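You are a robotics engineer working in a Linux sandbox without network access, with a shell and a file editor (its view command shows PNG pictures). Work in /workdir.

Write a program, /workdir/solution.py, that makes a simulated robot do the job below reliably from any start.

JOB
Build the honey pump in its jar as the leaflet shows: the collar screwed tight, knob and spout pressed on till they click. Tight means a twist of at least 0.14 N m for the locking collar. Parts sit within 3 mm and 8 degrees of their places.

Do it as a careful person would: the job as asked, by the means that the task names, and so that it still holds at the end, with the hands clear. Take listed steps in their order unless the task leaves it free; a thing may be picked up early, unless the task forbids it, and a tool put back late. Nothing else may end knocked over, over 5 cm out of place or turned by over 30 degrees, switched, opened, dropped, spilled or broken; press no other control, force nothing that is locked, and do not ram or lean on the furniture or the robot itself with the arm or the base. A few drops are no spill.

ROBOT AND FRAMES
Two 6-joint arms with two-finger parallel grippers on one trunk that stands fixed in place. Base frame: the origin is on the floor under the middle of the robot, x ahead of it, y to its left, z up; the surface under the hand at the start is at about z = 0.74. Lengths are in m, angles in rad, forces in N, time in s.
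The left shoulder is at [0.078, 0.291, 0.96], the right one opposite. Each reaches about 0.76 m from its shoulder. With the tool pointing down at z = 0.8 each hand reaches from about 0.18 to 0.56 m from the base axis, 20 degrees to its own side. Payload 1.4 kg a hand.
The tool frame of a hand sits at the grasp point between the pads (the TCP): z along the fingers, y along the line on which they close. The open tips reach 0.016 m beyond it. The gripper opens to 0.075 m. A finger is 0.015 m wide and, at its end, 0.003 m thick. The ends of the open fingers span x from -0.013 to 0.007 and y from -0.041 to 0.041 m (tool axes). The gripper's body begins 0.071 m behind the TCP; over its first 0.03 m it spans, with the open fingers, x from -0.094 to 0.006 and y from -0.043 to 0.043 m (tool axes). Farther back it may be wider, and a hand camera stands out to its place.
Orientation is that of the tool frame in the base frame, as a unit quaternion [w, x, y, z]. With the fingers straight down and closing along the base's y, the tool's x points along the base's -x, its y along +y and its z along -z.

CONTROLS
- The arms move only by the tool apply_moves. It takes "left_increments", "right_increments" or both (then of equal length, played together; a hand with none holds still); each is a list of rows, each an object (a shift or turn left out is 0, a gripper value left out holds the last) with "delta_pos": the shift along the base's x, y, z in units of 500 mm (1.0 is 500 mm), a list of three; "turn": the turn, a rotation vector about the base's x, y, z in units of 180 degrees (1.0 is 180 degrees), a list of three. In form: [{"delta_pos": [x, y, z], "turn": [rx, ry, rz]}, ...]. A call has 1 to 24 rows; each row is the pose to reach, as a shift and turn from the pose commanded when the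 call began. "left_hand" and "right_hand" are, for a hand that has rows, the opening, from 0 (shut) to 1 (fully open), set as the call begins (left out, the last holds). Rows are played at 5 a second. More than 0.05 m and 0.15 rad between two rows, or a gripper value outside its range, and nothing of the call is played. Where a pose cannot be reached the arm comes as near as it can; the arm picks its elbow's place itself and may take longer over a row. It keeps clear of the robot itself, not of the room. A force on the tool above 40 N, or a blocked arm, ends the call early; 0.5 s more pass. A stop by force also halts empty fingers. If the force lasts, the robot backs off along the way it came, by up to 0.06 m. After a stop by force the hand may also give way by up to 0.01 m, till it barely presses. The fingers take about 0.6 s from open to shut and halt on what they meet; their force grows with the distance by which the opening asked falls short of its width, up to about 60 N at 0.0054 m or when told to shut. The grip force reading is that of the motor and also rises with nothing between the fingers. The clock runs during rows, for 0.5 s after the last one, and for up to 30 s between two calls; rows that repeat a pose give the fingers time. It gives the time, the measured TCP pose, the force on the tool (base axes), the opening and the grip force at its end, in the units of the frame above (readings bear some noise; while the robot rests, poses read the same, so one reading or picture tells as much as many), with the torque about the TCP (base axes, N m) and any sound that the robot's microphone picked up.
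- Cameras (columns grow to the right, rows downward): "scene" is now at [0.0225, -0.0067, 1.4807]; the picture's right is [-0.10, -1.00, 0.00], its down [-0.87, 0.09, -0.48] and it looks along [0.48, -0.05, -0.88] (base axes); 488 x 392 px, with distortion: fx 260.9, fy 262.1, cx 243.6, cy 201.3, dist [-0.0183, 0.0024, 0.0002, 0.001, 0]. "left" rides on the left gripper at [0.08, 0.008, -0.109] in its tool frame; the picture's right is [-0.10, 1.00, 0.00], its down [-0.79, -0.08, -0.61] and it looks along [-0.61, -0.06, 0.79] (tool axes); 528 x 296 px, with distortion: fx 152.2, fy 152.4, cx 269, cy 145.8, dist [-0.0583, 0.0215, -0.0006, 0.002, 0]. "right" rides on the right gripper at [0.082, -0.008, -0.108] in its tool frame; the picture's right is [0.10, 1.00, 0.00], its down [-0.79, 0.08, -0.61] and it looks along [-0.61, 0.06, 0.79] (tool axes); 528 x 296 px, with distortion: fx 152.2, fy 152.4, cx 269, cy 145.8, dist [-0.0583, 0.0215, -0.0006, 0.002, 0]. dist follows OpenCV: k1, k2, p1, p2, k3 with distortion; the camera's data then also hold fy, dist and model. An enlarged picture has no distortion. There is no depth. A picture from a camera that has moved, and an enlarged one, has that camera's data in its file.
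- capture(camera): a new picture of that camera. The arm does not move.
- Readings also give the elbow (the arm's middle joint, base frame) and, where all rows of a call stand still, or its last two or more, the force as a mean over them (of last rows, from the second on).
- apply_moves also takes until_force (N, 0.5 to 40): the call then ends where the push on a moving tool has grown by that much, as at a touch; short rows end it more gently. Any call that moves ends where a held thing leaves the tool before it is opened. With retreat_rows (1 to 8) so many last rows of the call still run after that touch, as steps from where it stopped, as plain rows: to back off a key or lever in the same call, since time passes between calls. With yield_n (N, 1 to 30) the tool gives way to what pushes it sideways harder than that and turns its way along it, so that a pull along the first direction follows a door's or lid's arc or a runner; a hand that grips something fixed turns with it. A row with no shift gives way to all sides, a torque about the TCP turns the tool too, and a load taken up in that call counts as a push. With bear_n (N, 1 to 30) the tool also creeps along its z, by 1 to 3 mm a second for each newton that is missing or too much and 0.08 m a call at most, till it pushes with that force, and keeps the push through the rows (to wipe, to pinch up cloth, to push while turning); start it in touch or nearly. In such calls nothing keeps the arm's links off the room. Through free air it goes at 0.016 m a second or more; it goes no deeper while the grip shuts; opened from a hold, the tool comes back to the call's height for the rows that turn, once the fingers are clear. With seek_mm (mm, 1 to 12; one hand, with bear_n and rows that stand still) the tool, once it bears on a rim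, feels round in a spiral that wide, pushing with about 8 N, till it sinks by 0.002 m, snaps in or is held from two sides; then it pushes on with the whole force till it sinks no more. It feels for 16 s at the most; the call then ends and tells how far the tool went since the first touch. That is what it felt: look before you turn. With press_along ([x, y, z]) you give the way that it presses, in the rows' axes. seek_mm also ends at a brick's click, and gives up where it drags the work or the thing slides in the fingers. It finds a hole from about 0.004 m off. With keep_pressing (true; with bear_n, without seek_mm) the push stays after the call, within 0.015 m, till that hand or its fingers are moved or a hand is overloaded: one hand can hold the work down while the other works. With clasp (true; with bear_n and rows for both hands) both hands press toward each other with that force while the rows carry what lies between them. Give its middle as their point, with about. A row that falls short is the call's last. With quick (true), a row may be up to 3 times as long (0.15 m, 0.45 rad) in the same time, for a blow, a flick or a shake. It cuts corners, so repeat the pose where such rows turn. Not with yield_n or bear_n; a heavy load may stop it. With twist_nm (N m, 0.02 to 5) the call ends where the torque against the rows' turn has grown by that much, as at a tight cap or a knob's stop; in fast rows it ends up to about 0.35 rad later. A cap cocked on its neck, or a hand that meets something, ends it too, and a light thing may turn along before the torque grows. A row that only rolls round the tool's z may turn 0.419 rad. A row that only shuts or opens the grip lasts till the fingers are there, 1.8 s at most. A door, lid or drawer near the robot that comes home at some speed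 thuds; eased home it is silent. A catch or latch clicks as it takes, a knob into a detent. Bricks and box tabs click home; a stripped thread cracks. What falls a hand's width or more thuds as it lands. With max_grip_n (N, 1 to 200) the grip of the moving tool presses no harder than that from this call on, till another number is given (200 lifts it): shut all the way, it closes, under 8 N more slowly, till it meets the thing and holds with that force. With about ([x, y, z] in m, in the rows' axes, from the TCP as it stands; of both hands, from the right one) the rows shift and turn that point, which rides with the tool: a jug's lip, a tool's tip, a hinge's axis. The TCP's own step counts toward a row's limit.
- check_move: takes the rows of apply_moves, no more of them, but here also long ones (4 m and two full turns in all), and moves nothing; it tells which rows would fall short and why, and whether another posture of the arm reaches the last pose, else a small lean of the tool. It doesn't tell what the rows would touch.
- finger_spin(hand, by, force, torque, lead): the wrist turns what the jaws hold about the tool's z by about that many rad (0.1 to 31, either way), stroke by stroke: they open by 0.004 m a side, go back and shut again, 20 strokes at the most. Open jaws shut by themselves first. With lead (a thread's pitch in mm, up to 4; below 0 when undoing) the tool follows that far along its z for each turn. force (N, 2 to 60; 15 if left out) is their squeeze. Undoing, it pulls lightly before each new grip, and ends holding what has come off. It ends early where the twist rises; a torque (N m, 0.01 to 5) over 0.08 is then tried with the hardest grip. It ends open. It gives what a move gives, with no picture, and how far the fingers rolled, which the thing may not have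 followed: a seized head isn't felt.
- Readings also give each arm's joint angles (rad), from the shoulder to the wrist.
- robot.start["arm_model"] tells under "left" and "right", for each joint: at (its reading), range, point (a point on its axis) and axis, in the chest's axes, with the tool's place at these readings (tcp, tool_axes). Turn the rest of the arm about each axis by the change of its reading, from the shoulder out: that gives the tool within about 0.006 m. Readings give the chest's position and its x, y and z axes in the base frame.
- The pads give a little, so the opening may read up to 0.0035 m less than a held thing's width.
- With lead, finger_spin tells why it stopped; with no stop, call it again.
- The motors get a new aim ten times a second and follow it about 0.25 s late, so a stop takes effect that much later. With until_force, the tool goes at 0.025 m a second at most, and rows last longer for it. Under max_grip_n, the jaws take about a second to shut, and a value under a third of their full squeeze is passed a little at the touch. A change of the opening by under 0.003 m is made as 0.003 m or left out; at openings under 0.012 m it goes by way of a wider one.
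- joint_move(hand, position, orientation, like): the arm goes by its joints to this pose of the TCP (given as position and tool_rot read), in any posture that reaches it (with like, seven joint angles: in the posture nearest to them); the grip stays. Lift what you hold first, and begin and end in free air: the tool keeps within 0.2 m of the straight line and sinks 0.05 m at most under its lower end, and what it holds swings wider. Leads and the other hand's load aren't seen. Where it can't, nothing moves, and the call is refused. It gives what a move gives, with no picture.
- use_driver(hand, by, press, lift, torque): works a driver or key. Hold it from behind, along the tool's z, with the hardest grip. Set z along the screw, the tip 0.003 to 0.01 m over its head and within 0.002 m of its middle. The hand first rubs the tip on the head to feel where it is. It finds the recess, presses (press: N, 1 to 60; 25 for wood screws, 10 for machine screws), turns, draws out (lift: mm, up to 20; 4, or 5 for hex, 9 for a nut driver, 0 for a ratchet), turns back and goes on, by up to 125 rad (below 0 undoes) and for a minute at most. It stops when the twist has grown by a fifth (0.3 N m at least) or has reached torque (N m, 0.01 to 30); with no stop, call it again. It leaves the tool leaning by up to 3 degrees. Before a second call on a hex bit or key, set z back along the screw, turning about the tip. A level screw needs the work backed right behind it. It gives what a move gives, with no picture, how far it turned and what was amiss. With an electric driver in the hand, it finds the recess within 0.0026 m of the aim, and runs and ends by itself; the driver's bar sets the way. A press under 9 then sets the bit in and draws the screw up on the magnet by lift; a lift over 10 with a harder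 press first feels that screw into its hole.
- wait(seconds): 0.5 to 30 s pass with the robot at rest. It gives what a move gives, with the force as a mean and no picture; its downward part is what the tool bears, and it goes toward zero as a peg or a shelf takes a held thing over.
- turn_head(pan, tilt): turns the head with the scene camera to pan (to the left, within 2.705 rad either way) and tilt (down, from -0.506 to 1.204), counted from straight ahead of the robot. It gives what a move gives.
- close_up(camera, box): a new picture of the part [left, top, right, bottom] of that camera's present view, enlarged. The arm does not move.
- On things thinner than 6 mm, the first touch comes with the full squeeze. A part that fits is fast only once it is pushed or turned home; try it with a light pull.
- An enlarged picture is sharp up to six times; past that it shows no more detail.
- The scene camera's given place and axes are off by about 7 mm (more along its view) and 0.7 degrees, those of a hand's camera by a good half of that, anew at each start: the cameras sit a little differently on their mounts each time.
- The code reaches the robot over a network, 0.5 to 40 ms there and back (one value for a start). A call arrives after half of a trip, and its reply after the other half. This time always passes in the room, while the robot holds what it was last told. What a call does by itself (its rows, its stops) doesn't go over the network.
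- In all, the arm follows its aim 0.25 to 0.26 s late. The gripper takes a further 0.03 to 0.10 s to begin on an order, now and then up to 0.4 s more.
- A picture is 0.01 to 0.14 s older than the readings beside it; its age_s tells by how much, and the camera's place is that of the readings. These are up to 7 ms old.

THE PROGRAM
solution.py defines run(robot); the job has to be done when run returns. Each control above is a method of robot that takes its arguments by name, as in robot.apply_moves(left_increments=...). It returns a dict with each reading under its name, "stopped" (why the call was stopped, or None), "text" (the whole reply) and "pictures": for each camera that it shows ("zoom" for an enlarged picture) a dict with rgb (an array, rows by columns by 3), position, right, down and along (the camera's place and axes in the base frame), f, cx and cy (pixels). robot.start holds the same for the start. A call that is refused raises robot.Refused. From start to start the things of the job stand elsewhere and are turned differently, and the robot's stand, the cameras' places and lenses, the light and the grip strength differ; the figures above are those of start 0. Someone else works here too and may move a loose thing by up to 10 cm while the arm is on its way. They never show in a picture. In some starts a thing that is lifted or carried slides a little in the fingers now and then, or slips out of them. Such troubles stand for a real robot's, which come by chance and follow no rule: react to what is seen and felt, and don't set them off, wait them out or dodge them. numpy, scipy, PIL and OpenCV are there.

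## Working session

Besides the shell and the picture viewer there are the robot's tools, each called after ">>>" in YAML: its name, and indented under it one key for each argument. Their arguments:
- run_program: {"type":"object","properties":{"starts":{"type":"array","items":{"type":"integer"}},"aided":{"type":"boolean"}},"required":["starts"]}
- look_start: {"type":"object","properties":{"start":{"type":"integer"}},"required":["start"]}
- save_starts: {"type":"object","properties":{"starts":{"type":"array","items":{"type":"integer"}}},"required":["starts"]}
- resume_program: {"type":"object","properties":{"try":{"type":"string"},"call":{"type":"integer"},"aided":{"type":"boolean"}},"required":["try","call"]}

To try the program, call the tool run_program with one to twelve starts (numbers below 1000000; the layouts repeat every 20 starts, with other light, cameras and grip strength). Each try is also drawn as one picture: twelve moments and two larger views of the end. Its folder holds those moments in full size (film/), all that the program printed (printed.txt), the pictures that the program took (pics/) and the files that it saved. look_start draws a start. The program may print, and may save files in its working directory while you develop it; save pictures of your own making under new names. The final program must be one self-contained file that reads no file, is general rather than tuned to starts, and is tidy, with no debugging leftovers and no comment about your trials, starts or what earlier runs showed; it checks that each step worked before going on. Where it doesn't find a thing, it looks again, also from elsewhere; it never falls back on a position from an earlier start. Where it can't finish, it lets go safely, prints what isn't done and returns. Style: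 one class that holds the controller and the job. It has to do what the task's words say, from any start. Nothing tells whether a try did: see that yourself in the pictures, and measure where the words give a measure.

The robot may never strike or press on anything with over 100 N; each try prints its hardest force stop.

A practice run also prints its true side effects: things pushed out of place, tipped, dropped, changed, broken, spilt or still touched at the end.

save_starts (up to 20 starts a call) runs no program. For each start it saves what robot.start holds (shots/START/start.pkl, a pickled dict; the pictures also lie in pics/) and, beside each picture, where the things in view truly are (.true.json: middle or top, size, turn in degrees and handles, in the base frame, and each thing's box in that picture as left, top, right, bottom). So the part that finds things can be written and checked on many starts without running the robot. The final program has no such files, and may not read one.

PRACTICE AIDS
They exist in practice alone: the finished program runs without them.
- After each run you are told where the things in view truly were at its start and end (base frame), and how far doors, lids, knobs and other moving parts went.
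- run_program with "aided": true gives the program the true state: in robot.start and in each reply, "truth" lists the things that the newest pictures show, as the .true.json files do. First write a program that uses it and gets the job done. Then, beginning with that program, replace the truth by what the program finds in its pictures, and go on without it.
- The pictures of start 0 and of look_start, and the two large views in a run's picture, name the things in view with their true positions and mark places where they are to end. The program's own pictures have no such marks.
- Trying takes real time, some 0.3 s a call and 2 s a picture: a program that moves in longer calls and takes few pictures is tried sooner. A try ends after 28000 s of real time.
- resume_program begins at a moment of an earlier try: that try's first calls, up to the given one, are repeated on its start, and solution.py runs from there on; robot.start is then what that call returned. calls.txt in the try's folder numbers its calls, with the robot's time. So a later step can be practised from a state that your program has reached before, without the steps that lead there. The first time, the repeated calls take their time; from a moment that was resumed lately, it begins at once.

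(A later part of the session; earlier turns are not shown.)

View /tmp/a.png

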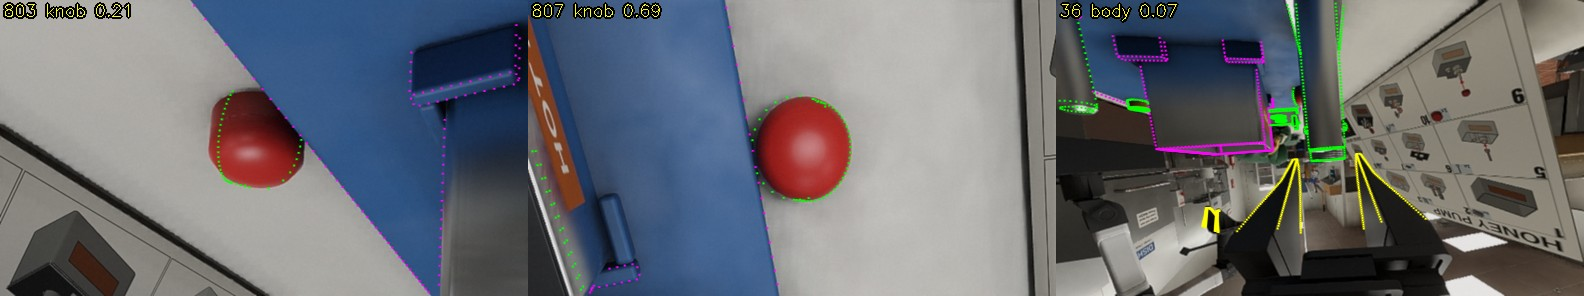

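```bash
cd /workdir && wc -l src/*.py && cat src/a_head.py src/b_shapes.py src/c_parts.py
```

```text
  103 src/a_head.py
   92 src/b_shapes.py
   77 src/c_parts.py
  303 src/d_vision.py
  203 src/d_wfind.py
  179 src/e_arm.py
   68 src/f_grips.py
  201 src/g_control.py
   99 src/h_look.py
  101 src/i_survey.py
  111 src/j_plan.py
  147 src/k_handle.py
  182 src/l_job.py
 1866 total
"""Builds the honey pump in its jar, step by step as the leaflet shows.

All places are held in the kit's frame: its origin is on the board under the middle of the jar,
x points away from the robot and z up. Cameras and parts are placed in it by fitting the outlines
of their models to the edges in the pictures.
"""
import contextlib
import itertools
import re
from types import SimpleNamespace as Record

import cv2
import numpy as np
from scipy.sparse.csgraph import dijkstra
from scipy.spatial import ConvexHull
from scipy.spatial.transform import Rotation

MM = 0.001
DEG = np.pi / 180
X, Y, Z = np.eye(3)
REACH = np.repeat([1, 0.04], 3)


# ---------------------------------------------------------------- rigid motions
# These take single vectors and poses (4 x 4) as well as stacks of them.

def rot(vectors):
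    vectors = np.array(vectors, float)
    return Rotation.from_rotvec(vectors.reshape(-1, 3)).as_matrix().reshape(vectors.shape + (3,))


def rotvec(matrices):
    return Rotation.from_matrix(matrices.reshape(-1, 3, 3)).as_rotvec().reshape(matrices.shape[:-1])


def pose(position=(0, 0, 0), rotation=np.eye(3)):
    frame = np.zeros(np.broadcast_shapes(np.shape(position)[:-1], rotation.shape[:-2]) + (4, 4))
    frame[..., :3, :3], frame[..., :3, 3], frame[..., 3, 3] = rotation, position, 1
    return frame


def spin(axis, angles):
    return pose(rotation=rot(np.multiply.outer(angles, axis)))


def inverse(frame):
    back = frame[..., :3, :3].swapaxes(-1, -2)
    return pose(-(back @ frame[..., :3, 3:])[..., 0], back)


def carry(frame, points):
    points = np.asarray(points, float)
    shift = frame[..., :3, 3] if points.ndim == 1 else frame[..., None, :3, 3]
    return points @ frame[..., :3, :3].swapaxes(-1, -2) + shift


def twist(first, second):
    """The shift and turn from one pose to another, in the axes of the first."""
    step = inverse(first) @ second
    return np.concatenate([step[..., :3, 3], rotvec(step[..., :3, :3])], -1)


def twisted(frame, step):
    return frame @ pose(step[..., :3], rot(step[..., 3:]))


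def between(first, second, share):
    return twisted(first, share * twist(first, second))


def length(vectors):
    return np.linalg.norm(vectors, axis=-1)


def unit(vectors):
    return np.asarray(vectors, float) / (length(vectors)[..., None] + 1e-12)


def angle_between(first, second):
    return np.arccos(np.clip((unit(first) * unit(second)).sum(-1), -1, 1))


def swing(first, second):
    """The shortest rotation that takes one direction to another."""
    axis = np.cross(first, np.add(second, (1e-8, 0.7e-8, 0.4e-8)))
    return rot(unit(1e6 * axis) * angle_between(first, second)[..., None])


def grid(*ranges):
    return np.array(list(itertools.product(*ranges)), float)


def twist_grid(*ranges):
    """All shifts (mm) and turns (degrees) from six ranges."""
    return grid(*ranges) * np.repeat([MM, DEG], 3)


def steps(low, high, step):
    return np.arange(low, high + step / 2, step)


def thinned(count, most):
    return np.unique(np.linspace(0, count - 1, min(count, most)).astype(int))


# ---------------------------------------------------------------- shapes
# A shape has edges, for finding it in pictures, and convex solids, for what it hides
# and touches. An edge sample is a point, a tangent and the radius that rounds it.
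# The makers below take millimetres.

def edge(points, radius=0.0, step=2.0):
    points = np.asarray(points, float)
    run = np.r_[0, np.cumsum(length(np.diff(points, axis=0)))]
    marks = np.linspace(0, run[-1], 2 * max(2, round(run[-1] / step)) + 1)
    places = np.transpose([np.interp(marks, run, column) for column in points.T])
    middles = places[1::2] * MM
    return np.c_[middles, unit(np.diff(places[::2], axis=0)), np.full(len(middles), radius * MM)]


def hoop(radius, height, centre=(0, 0), count=72):
    turn = np.linspace(0, 2 * np.pi, count + 1)
    return np.c_[centre[0] + radius * np.cos(turn), centre[1] + radius * np.sin(turn),
                 np.full(count + 1, height)]


def circle(radius, height, centre=(0, 0), rounding=0.0):
    return edge(hoop(radius, height, centre), rounding, min(radius / 4, 2.0))


def oblong(half_x, half_y, radius, height):
    signs = (1, 1), (-1, 1), (-1, -1), (1, -1)
    arcs = [hoop(radius, height, np.multiply(sign, (half_x - radius, half_y - radius)), 16)[4 * k:4 * k + 5]
            for k, sign in enumerate(signs)]
    return np.vstack(arcs + [arcs[0][:1]])


def faces(points):
    planes = ConvexHull(np.asarray(points, float) * MM).equations
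    return planes[np.unique(planes.round(5) + 0.0, axis=0, return_index=True)[1]]


def solid(points, *holes):
    corners = np.asarray(points, float) * MM
    middle = (corners.min(0) + corners.max(0)) / 2
    return Record(planes=faces(points), holes=[faces(hole) for hole in holes], middle=middle,
                  reach=length(corners - middle).max(), corners=corners)


def drum(profile, centre=(0, 0)):
    return np.vstack([hoop(radius, height, centre, 16)[1:] for radius, height in profile])


def shape(*pieces, opaque=True):
    edges = [piece for piece in pieces if isinstance(piece, np.ndarray)]
    solids = [piece for piece in pieces if hasattr(piece, "planes")]
    for piece in pieces:
        if hasattr(piece, "solids"):
            edges.append(piece.edges)
            solids += piece.solids
    corners = np.vstack([piece.corners for piece in solids])
    middle = (corners.min(0) + corners.max(0)) / 2
    return Record(edges=np.vstack(edges + [np.zeros((0, 7))]), solids=solids, opaque=opaque, corners=corners,
                  middle=middle, reach=length(corners - middle).max())


def cylinder(radius, low, high, centre=(0, 0), bore=0.0, rims=(0, 1)):
    """An upright cylinder or tube; rims tells which of its two ends show as circles."""
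    mouths = [circle(bore, (low, high)[end], centre) for end in rims if bore]
    holes = [drum([(bore, low - 1), (bore, high + 1)], centre)] if bore else []
    return shape(edge([(*centre, low), (*centre, high)], radius), *mouths,
                 *[circle(radius, (low, high)[end], centre) for end in rims],
                 solid(drum([(radius, low), (radius, high)], centre), *holes))


def box(xs, ys, zs, step=3.0, holes=(), foot=True):
    corners = grid(xs, ys, zs)
    pairs = [(a, b) for a, b in itertools.combinations(corners, 2)
             if np.sum(a != b) == 1 and (foot or max(a[2], b[2]) > zs[0])]
    return shape(*[edge(pair, 0, step) for pair in pairs], solid(corners, *holes))


def pipe(path, radius):
    path = np.asarray(path, float)
    rods = [a + drum([(radius, 0), (radius, length(b - a))]) @ swing(Z, b - a).T for a, b in zip(path, path[1:])]
    return shape(edge(path, radius), *map(solid, rods))


def sphere(radius):
    profile = [(radius * np.cos(turn), radius * np.sin(turn)) for turn in np.linspace(-1.4, 1.4, 6)]
    return shape(*[edge(np.roll(hoop(0.01, 0), k, 1), radius, 0.005) for k in range(3)], solid(drum(profile)))


def beads(points, radius):
    """Small balls (middle and radius) that stand for a moving thing when its way is checked."""
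    return np.c_[points, np.full(len(points), radius)] * MM


# ---------------------------------------------------------------- the kit

BARREL, OUTLET = (0, 20), (0, -26)
BOARD_X, BOARD_Y, BOARD_THICK, TABLE_HEIGHT = (-170, 110), (-270, 270), 14, 0.74
TEES = (-125, 115), (-125, 205)
JAR_FLOOR, JAR_TOP, LID_THICK = 4, 90, 3.6
COLLAR_WIDTH, COLLAR_HOME = 42.3 * MM, 94 * MM

BOARD = box(BOARD_X, BOARD_Y, (-BOARD_THICK, 0), 6, foot=False)
STANDS = shape(
    cylinder(16.7, 0, 13.8, (-50, 205), 12.4), cylinder(6.7, 0, 13.7, (-50, 125)),
    cylinder(13.8, 0, 16.4, (-80, -216), 8.9), box((-134.5, -123), (-223.8, -208.2), (0, 46.8), foot=False),
    *[cylinder(7.3, 0, 7, tee, rims=(0,)) for tee in TEES],
    *[box(xs, ys, (0, 16.3), foot=False) for xs in ((-56, -24), (24, 56)) for ys in ((-82, -76), (76, 82))],
    *[solid(grid(xs, ys, (0, 16))) for xs in ((-56, -49), (49, 56)) for ys in ((-76, -51), (51, 76))])
JAR = shape(
    edge(oblong(46, 72.7, 5, JAR_TOP + 0.2), 0, 3), edge(oblong(48, 75, 6, JAR_TOP - 0.3), 0, 3),
    edge([(-48, y, z) for y, z in ((50, 35.2), (50, 68.4), (-50, 68.4), (-50, 35.2), (50, 35.2))], 0, 3),
    *[edge([(x, y, 18), (x, y, 88)], 6, 3) for x, y in grid((-42, 42), (-69, 69))],
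    solid(np.vstack([oblong(48, 75, 6, z) for z in (0, JAR_TOP)]), np.vstack([oblong(46, 73, 4, z) for z in (4, 99)])))
TABLE = shape(solid(grid((-235, 450), (-900, 330), (-60, -BOARD_THICK))))
LANDMARKS = "board", "stands", "jar"
# Room that the hands leave alone, for what stands beside and behind the board.
KEEP_OUT = shape(solid(np.vstack([oblong(100, 90, 60, -14), oblong(85, 75, 60, 70), oblong(50, 40, 39, 130)])
                       + (-15, -420, 0)),
                 solid(grid((-200, 150), (-900, -530), (-14, 50))),
                 solid([(x, y, z) for x, z in ((185, -14), (400, -14), (270, 265), (320, 265)) for y in (-170, 215)]))


def body_shape():
    return shape(box((-19, 19), (-41, 41), (0, 7.6)), cylinder(15.8, 7.6, 82, BARREL, 11.9, ()),
                 cylinder(19.2, 82, 85.6, BARREL), cylinder(15.8, 85.6, 112, BARREL, 11.9, (1,)),
                 circle(15.8, 7.6, BARREL), cylinder(12.25, 7.6, 103.7, OUTLET, 9.1))


def lid_shape():
    holes = (16.9, BARREL), (13.35, OUTLET)
    return shape(box((-48, 48), (-75, 75), (0, LID_THICK), 3, [drum([(r, -1), (r, 5)], at) for r, at in holes]),
                 *[circle(r, z, at) for r, at in holes for z in (0, LID_THICK)],
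                 box((33.5, 43), (-24.4, 24.4), (LID_THICK, 28)))


def spring_shape():
    turns = np.linspace(0, 9.5, 300)
    wire = np.c_[10.05 * np.cos(2 * np.pi * turns), 10.05 * np.sin(2 * np.pi * turns),
                 np.interp(turns, (1.05, 8.45), (1.1, 54.1))]
    return shape(edge(wire, 0.9, 4), solid(drum([(11, 0), (11, 55)])), opaque=False)


def knob_shape():
    dome = [(5.5 + 13.6 * np.cos(turn), 10.2 + 13.6 * np.sin(turn)) for turn in np.linspace(0, 1.57, 5)]
    return shape(edge([(0, 0, 0), (0, 0, 10.2)], 19), circle(19, 0), circle(5, 0),
                 circle(5.5, 10.2, rounding=13.6), solid(drum([(19, 0)] + dome), drum([(5, -1), (5, 12)])))


def spout_shape():
    bend = [(-11.6 * (1 - np.cos(turn)), 0, 24.1 + 11.6 * np.sin(turn)) for turn in np.linspace(0, np.pi / 2, 4)]
    path = np.array([(0, 0, 13.4), *bend, (-65.8, 0, 35.7), (-78.5, 0, 18.3)])
    mouth = hoop(5.3, 0) @ swing(Z, path[-1] - path[-2]).T + path[-1]
    return shape(cylinder(8.35, -14.5, 0, rims=()), circle(7.1, -16), cylinder(12.5, 0, 13.4),
                 pipe(path, 5.3), edge(mouth, 0, 1.5))


SHAPES = {
    "body": body_shape(),
    "ball": sphere(8),
    "spring": spring_shape(),
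    "plunger": shape(cylinder(11.25, 0, 13), cylinder(4.85, 13, 83.4, rims=(1,)), circle(3.7, 85),
                     solid(drum([(4.85, 83.4), (3.7, 85)]))),
    "lid": lid_shape(),
    "collar": shape(cylinder(21.15, 0, 23, bore=16.5, rims=(0,)), cylinder(21.15, 23, 26, bore=5.6, rims=(1,))),
    "ring": cylinder(11.8, 0, 11, bore=5.5),
    "knob": knob_shape(),
    "spout": spout_shape(),
}
```

```bash
cd /workdir && cat src/d_vision.py src/d_wfind.py
```

```text
# ---------------------------------------------------------------- seeing
# A node is a pose that a fit may change; a thing is a shape at the end of a chain of nodes.

def node(frame, shift=None, turn=None):
    """A pose, with its uncertainty along and about its own axes (none: it is held fixed)."""
    made = Record(pose=frame.copy(), prior=frame.copy(), weight=None)
    if shift is not None:
        made.weight = np.diag(1 / np.r_[np.ones(3) * shift, np.ones(3) * turn] ** 2)
    return made


def placed(chain):
    frame = np.eye(4)
    for link in chain:
        frame = frame @ link.pose
    return frame


def thing(name, form, *chain, margin=0.0):
    return Record(name=name, shape=form, chain=chain, margin=margin)


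def told_camera(picture):
    axes = np.c_[picture["right"], picture["down"], picture["along"]]
    return pose(picture["position"], Rotation.from_matrix(axes).as_matrix())


def zoom_box(lens, point, radius):
    """The box of a camera's picture that holds a ball, which is given in the camera's frame."""
    size = np.array(lens["rgb"].shape[1::-1])
    depth = max(point[2], 0.05)
    slope = np.clip(point[:2] / depth, -1.8, 1.8)
    bulge = np.polyval([lens["dist"][1], lens["dist"][0], 1], slope @ slope) if "dist" in lens else 1
    half = size * np.clip(lens["f"] * radius * length(point) / depth ** 2 / size[1], 1 / 12, 1 / 2)
    middle = np.clip(lens["f"] * bulge * slope + (lens["cx"], lens["cy"]), half, size - half)
    return np.r_[middle - half, middle + half].round().astype(int).tolist()


def make_view(picture):
    rgb = np.ascontiguousarray(picture["rgb"])
    focal = np.array([picture["f"], picture.get("fy", picture["f"])])
    centre = np.array([picture["cx"], picture["cy"]]) - 0.5
    if picture.get("dist") is not None:
        lens = np.array([[focal[0], 0, centre[0]], [0, focal[1], centre[1]], [0, 0, 1]])
        maps = cv2.initUndistortRectifyMap(lens, np.array(picture["dist"], float), None, lens,
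                                           rgb.shape[1::-1], cv2.CV_32FC1)
        rgb = cv2.remap(rgb, *maps, cv2.INTER_CUBIC, borderMode=cv2.BORDER_REPLICATE)
    smooth = cv2.GaussianBlur(rgb.astype(np.float32), (0, 0), 0.6)
    across, down = (cv2.Scharr(smooth, -1, *way, scale=1 / 32) for way in ((1, 0), (0, 1)))
    tensor = np.dstack([(across * across).mean(2), (across * down).mean(2), (down * down).mean(2)])
    tensor /= (cv2.GaussianBlur(smooth.mean(2), (0, 0), 1.5)[..., None] + 25) / 150
    grain = np.sqrt(np.percentile(tensor[..., 0] + tensor[..., 2], 30))
    told = told_camera(picture)
    return Record(rgb=rgb, focal=focal, centre=centre, size=np.array(rgb.shape[1::-1]), tensor=tensor,
                  faint=max(1.5, 2.5 * grain), told=told, chain=(node(told),), things=[])


def project(view, points):
    """Pixels of points that are given in the camera's own frame."""
    return points[..., :2] / np.maximum(points[..., 2:], 1e-4) * view.focal + view.centre


def span(planes, eye, rays, margin):
    """Where rays from the eye enter and leave a convex solid, in parts of their length."""
    rate = rays @ planes[:, :3].T
    cut = -(planes[:, :3] @ eye + planes[:, 3] + margin) / np.where(np.abs(rate) < 1e-12, 1e-12, rate)
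    return np.where(rate < -1e-12, cut, -np.inf).max(1), np.where(rate < -1e-12, np.inf, cut).min(1)


def hidden(eye, points, things, margin=0.3 * MM, start=0.0):
    """Which points the things hide from the eye; the first stretch of each ray may be left out."""
    blocked = np.zeros(len(points), bool)
    for other in (other for other in things if other.shape.opaque):
        back = inverse(placed(other.chain))
        origin = carry(back, eye)
        rays = carry(back, points) - origin
        lengths = (rays * rays).sum(1)
        for piece in other.shape.solids:
            way = piece.middle - origin
            near = np.flatnonzero(~blocked & (way @ way - (rays @ way) ** 2 / lengths < piece.reach ** 2))
            if len(near):
                enter, leave = span(piece.planes, origin, rays[near], margin)
                enter, leave = np.maximum(enter, start / np.sqrt(lengths[near])), np.minimum(leave, 1)
                hit = enter < leave
                for hole in piece.holes:
                    first, last = span(hole, origin, rays[near], -margin)
                    hit &= (first > enter) | (last < leave)
                blocked[near[hit]] = True
    return blocked


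def contour(form, eye):
    """The points and tangents of a shape's outline, seen from a point in its own frame."""
    points, tangents, radii = form.edges[:, :3], form.edges[:, 3:6], form.edges[:, 6:]
    toward = eye - points
    toward -= tangents * (toward * tangents).sum(1, keepdims=True)
    lean = np.minimum(radii / length(toward)[:, None], 1)
    toward = unit(toward)
    middle = points + radii * lean * toward
    aside = radii * np.sqrt(1 - lean ** 2) * np.cross(tangents, toward)
    round_ones = radii[:, 0] > 0
    return np.vstack([middle + aside, (middle - aside)[round_ones]]), np.vstack([tangents, tangents[round_ones]])


def outline(view, item, others):
    """The visible outline of a thing: points in the world, their pixels and normals."""
    camera, frame = placed(view.chain), placed(item.chain)
    points, tangents = contour(item.shape, carry(inverse(frame), camera[:3, 3]))
    points, tangents = carry(frame, points), tangents @ frame[:3, :3].T @ camera[:3, :3]
    local = carry(inverse(camera), points)
    pixels = project(view, local)
    along = tangents[:, :2] - local[:, :2] * tangents[:, 2:] / np.maximum(local[:, 2:], 1e-4)
    keep = np.flatnonzero((local[:, 2] > 0.02) & (pixels > 3).all(1) & (pixels < view.size - 4).all(1)
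                          & (length(along) > 0.25))
    keep = keep[~hidden(camera[:3, 3], points[keep], others, start=50 * MM)]
    return points[keep], pixels[keep], unit(along[keep, ::-1] * (1, -1))


def edge_marks(view, pixels, normals, reach):
    """Along each normal: the places (pixels) and worths (0 to 1) of the picture's edges."""
    steps = np.arange(-reach - 1, reach + 2, dtype=np.float32)
    grid = (pixels[:, None] + steps[:, None] * normals[:, None]).astype(np.float32)
    side = (normals[:, None, ::-1] * (1.3, -1.3)).astype(np.float32)
    tensor = sum(cv2.remap(view.tensor, grid + k * side, None, cv2.INTER_LINEAR) for k in (-1, 0, 1)) / 3
    nx, ny = normals[:, :1], normals[:, 1:]
    power = np.maximum(tensor[..., 0] * nx * nx + 2 * tensor[..., 1] * nx * ny + tensor[..., 2] * ny * ny, 0)
    aligned = power / (tensor[..., 0] + tensor[..., 2] + 1e-6)
    level = np.sqrt(power)
    before, here, after = level[:, :-2], level[:, 1:-1], level[:, 2:]
    worth = np.clip(1 - view.faint / (here + 1e-6), 0, 1) * np.clip(4 * aligned[:, 1:-1] - 2.6, 0, 1)
    worth *= (here >= before) & (here > after)
    places = steps[1:-1] + np.clip((before - after) / (2 * (before - 2 * here + after) - 1e-6), -0.5, 0.5)
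    best = np.argsort(-worth / (1 + np.abs(places) / reach), axis=1)[:, :6]
    return np.take_along_axis(places, best, 1), np.take_along_axis(worth, best, 1)


def gather(views, free, slack, names):
    """For every outline point: how the free nodes move it, and the edges that lie near it."""
    rows = []
    for view in views:
        camera = placed(view.chain)
        for item in view.things:
            moved = [(link, chain[:k + 1], sign) for chain, sign in ((item.chain, 1), (view.chain, -1))
                     for k, link in enumerate(chain) if id(link) in free
                     and not any(link is other for other in (view.chain if sign > 0 else item.chain))]
            if not moved or not len(item.shape.edges) or (names and item.name not in names):
                continue
            points, pixels, normals = outline(view, item, view.things)
            if len(points) < 4:
                continue
            local = carry(inverse(camera), points)
            scaled = normals * view.focal / local[:, 2:]
            pull = np.c_[scaled, -(scaled * local[:, :2]).sum(1) / local[:, 2]] @ camera[:3, :3].T
            slopes = np.zeros((len(points), 6 * len(free)))
            for link, chain, sign in moved:
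                frame = placed(chain)
                way = sign * pull @ frame[:3, :3]
                column = 6 * free[id(link)]
                slopes[:, column:column + 6] = np.c_[way, np.cross(carry(inverse(frame), points), way)]
            spread = np.clip(slack * view.focal[0] / local[:, 2], 0.8, 14)
            places, worths = edge_marks(view, pixels, normals, int(2 * spread.max()) + 3)
            rows.append((slopes, places, worths, spread, np.full(len(points), min(1, 60 / len(points)) ** 0.5)))
    return [np.concatenate(column) for column in zip(*rows)]


def fit(views, nodes, slacks=(2 * MM, 0.7 * MM, 0), names=None, hold=None):
    """Moves the nodes till the outlines lie on the pictures' edges; gives the information matrix."""
    free = {id(link): k for k, link in enumerate(nodes)}
    prior = np.zeros((6 * len(nodes),) * 2)
    for k, link in enumerate(nodes):
        prior[6 * k:6 * k + 6, 6 * k:6 * k + 6] = link.weight
    information = prior
    for slack in slacks:
        found = gather(views, free, slack, names)
        if not found:
            break
        slopes, places, worths, spread, share = found
        home = np.concatenate([twist(link.pose, link.prior) for link in nodes])
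        step = np.zeros(len(home))
        for narrowing in (1, 1, 0.8, 0.8, 0.6, 0.6, 0.5, 0.5):
            width = np.maximum(spread * narrowing, 0.8)
            belief = worths * np.exp(-0.5 * ((places - (slopes @ step)[:, None]) / width[:, None]) ** 2)
            total = belief.sum(1)
            weights = share * total / (total + 0.15) / (1.5 * width) ** 2
            information = prior + (slopes.T * weights) @ slopes
            aim = (belief * places).sum(1) / (total + 1e-9)
            step = np.linalg.solve(information, prior @ home + slopes.T @ (weights * aim))
        for k, link in enumerate(nodes):
            link.pose = twisted(link.pose, step[6 * k:6 * k + 6])
        if hold:
            hold()
    return information - prior


def agreement(views, name, tolerance=1.2):
    """The part of a thing's visible outline that lies on edges, and the number of its points."""
    hits = []
    for view in views:
        for item in view.things:
            if item.name == name:
                _, pixels, normals = outline(view, item, view.things)
                if len(pixels):
                    places, worths = edge_marks(view, pixels, normals, 3)
                    hits.append((np.minimum(2 * worths, 1) * np.exp(-0.5 * (places / tolerance) ** 2)).max(1))
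    hits = np.concatenate(hits + [[]])
    return (hits.mean() if len(hits) else 0.0), len(hits)


def edge_distances(view, ignored=False):
    """For each of eight directions, every pixel's distance to the nearest edge that faces it."""
    xx, xy, yy = np.moveaxis(view.tensor, 2, 0)
    level, facing = np.sqrt(xx + yy), 0.5 * np.arctan2(2 * xy, xx - yy)
    columns, rows = np.meshgrid(*[np.arange(n, dtype=np.float32) for n in view.size])
    ridge = (level > 1.8 * view.faint) > ignored
    for sign in (-1, 1):
        ridge &= level >= cv2.remap(level, columns + sign * np.cos(facing), rows + sign * np.sin(facing),
                                    cv2.INTER_LINEAR)
    return np.array([cv2.distanceTransform((~ridge | (np.cos(2 * facing - k * np.pi / 4) < 0.77)).astype(np.uint8),
                                           cv2.DIST_L2, 3) for k in range(8)])


def look_up(maps, pixels, normals):
    """The values of eight maps, one for each direction, at outline pixels (0 outside of the picture)."""
    bins = np.round(np.arctan2(normals[..., 1], normals[..., 0]) * (8 / np.pi)).astype(int) % 8
    size = maps.shape[:0:-1]
    spots = np.clip(pixels + 0.5, -1, size).astype(int)
    inside = (spots.min(-1) > 0) & (spots[..., 0] < size[0]) & (spots[..., 1] < size[1])
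    return inside * maps[bins, inside * spots[..., 1], inside * spots[..., 0]]


def try_motions(view, motions, tolerance, names=None, most=120):
    """Scores motions of the named things, given in the world, by how their outlines meet edges."""
    found = [outline(view, item, view.things) for item in view.things
             if len(item.shape.edges) and (not names or item.name in names)]
    found = [[column[thinned(len(column), most)] for column in columns] for columns in found]
    points, _, normals = map(np.concatenate, zip(*found))
    motions = inverse(placed(view.chain)) @ motions
    local = points @ motions[:, :3, :3].transpose(0, 2, 1) + motions[:, None, :3, 3]
    closeness = 1 / (1 + (edge_distances(view) / tolerance) ** 2)
    return look_up(closeness, project(view, local), normals).sum(1) / (len(points) + 1)


def clearance(frames, balls, things, enough=30 * MM):
    """For each frame: the least gap between the beads that it carries and the things."""
    points = carry(frames, balls[:, :3]).reshape(-1, 3)
    gaps = np.full(len(points), enough)
    for item in things:
        frame, radii = placed(item.chain), np.resize(balls[:, 3] + item.margin, len(points))
        extent, near = carry(frame, item.shape.corners), np.arange(len(points))
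        for k in 2, 1, 0:
            beyond = np.abs(points[near, k] - (extent[:, k].min() + extent[:, k].max()) / 2) - np.ptp(extent[:, k]) / 2
            near = near[beyond < radii[near] + enough]
        local = carry(inverse(frame), points[near])
        for piece in item.shape.solids:
            close = length(local - piece.middle) < piece.reach + radii[near] + enough
            spots, chosen = np.c_[local[close], np.ones(close.sum())], near[close]
            gap = (spots @ piece.planes.T).max(1)
            for hole in piece.holes:
                gap = np.maximum(gap, -(spots @ hole.T).max(1))
            gaps[chosen] = np.minimum(gaps[chosen], gap - radii[chosen])
    return gaps.reshape(frames.shape[:-2] + (len(balls),)).min(-1)


def colours(view, points):
    """The picture's colours at points in the world (black outside of it)."""
    pixels = project(view, carry(inverse(placed(view.chain)), points.reshape(-1, 3))).astype(np.float32)
    return cv2.remap(view.rgb, pixels.reshape(len(points), -1, 2), None, cv2.INTER_LINEAR).reshape(points.shape)


def board_guesses(view):
    """Poses of the kit, in the frame of the view, at which the board covers the most blue."""
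    cell, height = 5 * MM, TABLE_HEIGHT + BOARD_THICK * MM
    xs, ys = steps(-0.1, 1.1, cell), steps(-0.8, 0.8, cell)
    red, green, blue = colours(view, grid(xs, ys, [height]).reshape(len(xs), len(ys), 3)).astype(np.float32).T
    bluish = (((blue - red) > 0.12 * (red + green + blue + 30)) & (blue > green)).T.astype(np.float32) - 0.25
    offsets = grid(steps(-0.34, 0.34, cell), steps(-0.34, 0.34, cell), [0])
    found = []
    for yaw in steps(-45, 45, 3) * DEG:
        x, y, _ = (offsets @ rot(yaw * Z)).T / MM
        inside = (x > BOARD_X[0]) & (x < BOARD_X[1]) & (y > BOARD_Y[0]) & (y < BOARD_Y[1])
        cover = cv2.filter2D(bluish, -1, inside.reshape(137, 137).astype(np.float32) / inside.sum())
        row, column = np.unravel_index(cover.argmax(), cover.shape)
        found.append((cover.max(), pose((xs[row], ys[column], height), rot(yaw * Z))))
    return [frame for cover, frame in sorted(found, key=lambda item: -item[0])[:3] if cover > 0.1]


def lock_on(views, link, motions, slack):
    """Places a camera's node from afar: tries its motions, and refines the best few by the kit's edges."""
    start, best = link.pose, (-1.0, link.pose)
    scores = sum(try_motions(view, start @ inverse(start @ motions), 2.5, LANDMARKS) for view in views)
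    for k in np.argsort(-scores)[:4]:
        link.pose = start @ motions[k]
        fit(views, [link], slack * np.array([1, 0.6, 0.35, 0.2, 0]), LANDMARKS)
        best = max(best, (kit_agreement(views), link.pose), key=lambda item: item[0])
    link.pose = best[1]
    return best[0]


def kit_agreement(views):
    shares, counts = np.transpose([agreement(views, name) for name in LANDMARKS])
    return shares @ np.minimum(counts, 60) / max(np.minimum(counts, 60).sum(), 100)


# ---------------------------------------------------------------- finding loose parts

SEARCH_AREA = grid(steps(-230, 230, 5), steps(-340, 330, 5), [0]) * MM
SEARCH_AREA = SEARCH_AREA[clearance(pose(SEARCH_AREA), beads([Z], 8), [thing("room", KEEP_OUT)]) > 0]


def ground(points):
    """The height of the board or the table under points."""
    x, y = points[..., 0] / MM, points[..., 1] / MM
    return -BOARD_THICK * MM * ((np.abs(x - np.mean(BOARD_X)) > np.ptp(BOARD_X) / 2 - 2) | (np.abs(y) > BOARD_Y[1] - 2))


def on_pump(frame):
    """Whether a part in this pose is in the jar or over it."""
    return (np.abs(frame[:2, 3]) < (44 * MM, 70 * MM)).all()


def headroom(form, frames):
    """How far a shape in these poses is above the board, and how far above the table beside it."""
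    points = np.vstack([form.edges[form.edges[:, 6] == 0, :3], form.corners])
    points = carry(frames.astype(np.float32), points[thinned(len(points), 173)]).astype(np.float32)
    floor = ground(points)
    return np.array([np.where(side, points[..., 2] - floor, 1).min(-1) for side in (floor == 0, floor < 0)])


def leveller(part, frames):
    """The turns that bring a part from these poses to the nearest way in which it lies on a flat top."""
    up = frames[..., 2, :3]
    if part.round:
        nearest = part.ups[np.abs(np.arccos(up[..., 2:].clip(-1, 1)) - np.arccos(part.ups[:, 2])).argmin(-1)]
        nearest = nearest * Z + unit(up * (1, 1, 0)) * nearest[..., :1]
    else:
        nearest = part.ups[(up @ part.ups.T).argmax(-1)]
    return pose(part.shape.middle, swing(up, nearest)) @ pose(-part.shape.middle)


def steadiness(part, frames):
    """1 for poses in which a part lies flat or leans across the board's edge, 0 for those in which it can't rest."""
    room = np.abs(headroom(part.shape, frames))
    lean = length(rotvec(leveller(part, frames)[..., :3, :3]))
    return 1 / (1 + np.minimum(room.max(0) / (3 * MM), lean / (5 * DEG) + room.min(0) / (3 * MM)) ** 2)


def lay_flat(part, frames):
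    frames = frames @ inverse(leveller(part, frames))
    frames[..., 2, 3] -= headroom(part.shape, frames).min(0)
    return frames


def sketches(form, count=40):
    """A shape's visible outline, thinned out, from each of many sides."""
    if not hasattr(form, "sides"):
        height, turn = np.linspace(-0.995, 0.995, 200), 2.39996 * np.arange(200)
        form.sides = np.c_[np.sqrt(1 - height ** 2)[:, None] * np.c_[np.cos(turn), np.sin(turn)], height]
        form.sketches = []
        for eye in form.middle + 0.45 * form.sides:
            points, tangents = contour(form, eye)
            seen = np.flatnonzero(~hidden(eye, points, [thing("", form)]))
            form.sketches.append(np.c_[points, tangents][seen[np.linspace(0, len(seen) - 1, count).astype(int)]])
        form.sketches = np.array(form.sketches, np.float32)
    return form.sides, form.sketches


def tints(view):
    """Where the picture is red, where yellow and where neither of these nor green."""
    red, green, blue = np.moveaxis(cv2.GaussianBlur(view.rgb, (0, 0), 1).astype(np.float32) + 8, 2, 0)
    masks = {"red": (red > 1.9 * green) & (red > 1.9 * blue), "yellow": (green > 1.6 * blue) & (red > 0.9 * green)}
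    masks["plain"] = ~(masks["red"] | masks["yellow"] | (green > 1.15 * np.maximum(red, blue)))
    masks["red"] |= (cv2.dilate(np.uint8(masks["red"]), np.ones((25, 25))) > 0) & (red + green + blue < 150)
    return masks


def clues(view):
    """What a view shows beyond the things that are known: its other edges, and which pixels those things cover."""
    back = inverse(placed(view.chain))
    covered, explained = np.zeros((2, *view.size[::-1]), np.uint8)
    scale = view.focal[0] * MM / length(back[:3, 3])
    for item in view.things:
        _, pixels, normals = outline(view, item, view.things)
        for pixel, along in zip(pixels, normals[:, ::-1] * (3.5, -3.5) * scale):
            cv2.line(explained, *np.int32([pixel - along, pixel + along]).tolist(), 1, 3)
        for piece in item.shape.solids if item.name not in ("board", "table", "room") else ():
            corners = carry(back @ placed(item.chain), piece.corners)
            hull = cv2.convexHull(np.int32(project(view, corners[corners[:, 2] > 0.03]).clip(-3000, 3000)))
            if hull is not None and (piece.reach > 12 * MM or item.name != "stands"):
                for mask in [covered] if item.name == "jar" else [covered, explained]:
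                    cv2.fillConvexPoly(mask, hull, 1)
    return Record(view=view, back=back, scale=scale, distances=edge_distances(view, explained > 0), tints=tints(view),
                  covered=cv2.erode(covered, np.ones((3, 3))) > 0)


def evidence(clue, tint, tolerance):
    """Eight maps of how much an outline pixel speaks for a part of this tint."""
    blur = max(tolerance * clue.scale, 1.0)
    close = 1 / (1 + (clue.distances / np.float32(blur)) ** 2)
    tinted = cv2.dilate(np.uint8(clue.tints[tint]), np.ones((2 * int(blur) + 3,) * 2)) > 0
    worth = np.where(tinted, close - 0.5 * close.mean(0) + (-0.2 if tint == "plain" else 0.1), -0.25)
    return worth * ~clue.covered


def weigh(form, frames, clue, maps):
    """How much a view speaks for each of these poses of a shape."""
    frames = (clue.back @ frames).astype(np.float32)
    middles = carry(frames, form.middle)
    off = np.abs(project(clue.view, middles) - clue.view.size / 2) - clue.view.size / 2
    seen = np.flatnonzero(off.max(1) < form.reach / MM * clue.scale / 2)
    sides, library = sketches(form)
    sketch = library[(-(middles[seen, None] @ frames[seen, :3, :3])[:, 0] @ sides.T).argmax(1)]
    turned = frames[seen, :3, :3].swapaxes(1, 2)
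    local, tangents = sketch[..., :3] @ turned + frames[seen, None, :3, 3], sketch[..., 3:] @ turned
    along = tangents[..., :2] - local[..., :2] * (tangents[..., 2:] / local[..., 2:])
    scores = np.zeros(len(frames))
    scores[seen] = look_up(maps, project(clue.view, local), along[..., ::-1] * np.float32((1, -1))).mean(1)
    return scores


def busy_places(found, tint, area):
    """The places on the board and around it at which nearly all views show something of this tint."""
    places = area + np.outer(ground(area) + 10 * MM, Z)
    votes = np.zeros((2, len(places)))
    for clue in found:
        size = 2 * int(12 * clue.scale) + 1
        marks = (clue.distances.min(0) < 1) & (cv2.dilate(np.uint8(clue.tints[tint]), np.ones((3, 3))) > 0)
        busy = cv2.blur(np.float32(marks), (size, size)) * size > 0.8
        states = np.broadcast_to(np.where(clue.covered, 0, 2 - busy), (8,) + busy.shape)
        state = look_up(states, project(clue.view, carry(clue.back, places)), places)
        votes += state == 1, state == 2
    return places[votes[0] > 3 * votes[1]]


def likely_poses(part, found, chance, area=SEARCH_AREA):
    """A few poses of a part that the views speak for, bred from random ones on the ground."""
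    places, form, count = busy_places(found, part.tint, area), part.shape, part.tries
    if not len(places):
        return []
    places = chance.choice(places, count) + chance.normal(0, 3 * MM, (count, 3))
    at_edge = np.ptp(ground(places[:, None] + hoop(form.reach, 0, count=8)), axis=1) > 0
    leans = chance.normal(0, 0.35, (count, 3)) * np.outer(chance.random(count) < 0.05 + 0.5 * at_edge, (1, 1, 0))
    frames = (pose(places, rot(leans)) @ spin(Z, chance.uniform(0, 2 * np.pi, count))
              @ pose(rotation=swing(chance.choice(part.ups, count), Z))
              @ chance.choice(part.symmetries, count) @ pose(-form.middle))
    frames[:, 2, 3] -= headroom(form, frames).min(0)
    for tolerance in 3 + form.reach / 0.025, 4, 3.2, 2.5, 2, 1.5, 1.2:
        scores = sum(weigh(form, frames, clue, evidence(clue, part.tint, tolerance)) for clue in found)
        order = np.argsort(-scores)[:2000]
        frames = frames[order]
        frames = frames[np.argsort(-scores[order] * (tolerance + steadiness(part, frames)))]
        kinds = np.c_[carry(frames, form.middle)[:, :2] / 0.01, frames[:, :3, 2] / 0.4, frames[:, :3, 1] / 0.4]
        kinds = kinds[:, :5 if part.round else 8].round()
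        best = frames[np.sort(np.unique(kinds, axis=0, return_index=True)[1])[:int(12 * tolerance ** 2)]]
        spread = 0.5 * tolerance * MM * np.array([1, 1, 1] + [2 / form.reach] * 2 + [(2 + 9 * part.round) / form.reach])
        changes = chance.normal(0, spread * chance.uniform(0.3, 1.5, (4000, 1)))
        frames = twisted(np.resize(best, (4000, 4, 4)) @ pose(form.middle), changes) @ pose(-form.middle)
        frames[:2000] = lay_flat(part, frames[:2000])
        frames[2000:3600, 2, 3] -= headroom(form, frames[2000:3600]).min(0)
        frames[-len(best):] = best
    return best[:4]


def fit_part(part, link, views, slacks=(1.5 * MM, 0.8 * MM, 0)):
    """Fits a loose part to the views; one that lies nearly flat is taken to lie flat."""
    def hold():
        if "ball" in part.name:
            link.pose = pose(link.pose[:3, 3])
        flat = lay_flat(part, link.pose)
        if length(twist(flat, link.pose) / np.repeat([4 * MM, 0.2 * MM / part.shape.reach + 6 * DEG], 3)) < 1:
            link.pose = flat
    return fit(views, [link], slacks, [part.name], hold)


def showing(views, part, *chain):
    """The same views, with a part taken to be at the end of this chain, or with none, left out."""
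    added = [thing(part.name, part.shape, *chain)] if chain else []
    return [Record(**{**vars(view), "things": [item for item in view.things if item.name != part.name] + added})
            for view in views]


def support(part, frame, clue):
    """How much a view speaks for a pose of a part. A knob that is seen from below has to show its dark hole."""
    score = weigh(part.shape, frame[None], clue, evidence(clue, part.tint, 1.2))[0]
    if part.name == "knob" and score > 0 and unit(carry(inverse(clue.back @ frame), (0, 0, 0)))[2] < -0.3:
        hole, face = colours(clue.view, carry(frame, np.array([hoop(2.5, 0), hoop(12, 0)]) * MM))[..., 0].mean(1)
        return score * (1 if hole < 0.75 * face else 0.2)
    return score


def best_fit(part, frames, found):
    """The best fitting node for a part from these poses on, and how much views from several places speak for it."""
    best = 0.0, None
    if part.name == "knob" and len(frames):
        frames = [*frames, lay_flat(part, pose(carry(frames[0], part.shape.middle)))]
    for frame in frames:
        link = node(frame, 3 * MM, 5 * DEG)
        fit_part(part, link, showing([clue.view for clue in found], part, link))
        places = {}
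        for clue in found:
            places.setdefault(id(clue.view.chain[0]), []).append(support(part, link.pose, clue))
        scores = np.sort([max(each, key=abs) for each in places.values()])
        score = (scores.sum() - 0.5 * scores[-1]) * (0.6 + 0.4 * steadiness(part, link.pose))
        best = max(best, (score, link), key=lambda item: item[0])
    return best
```

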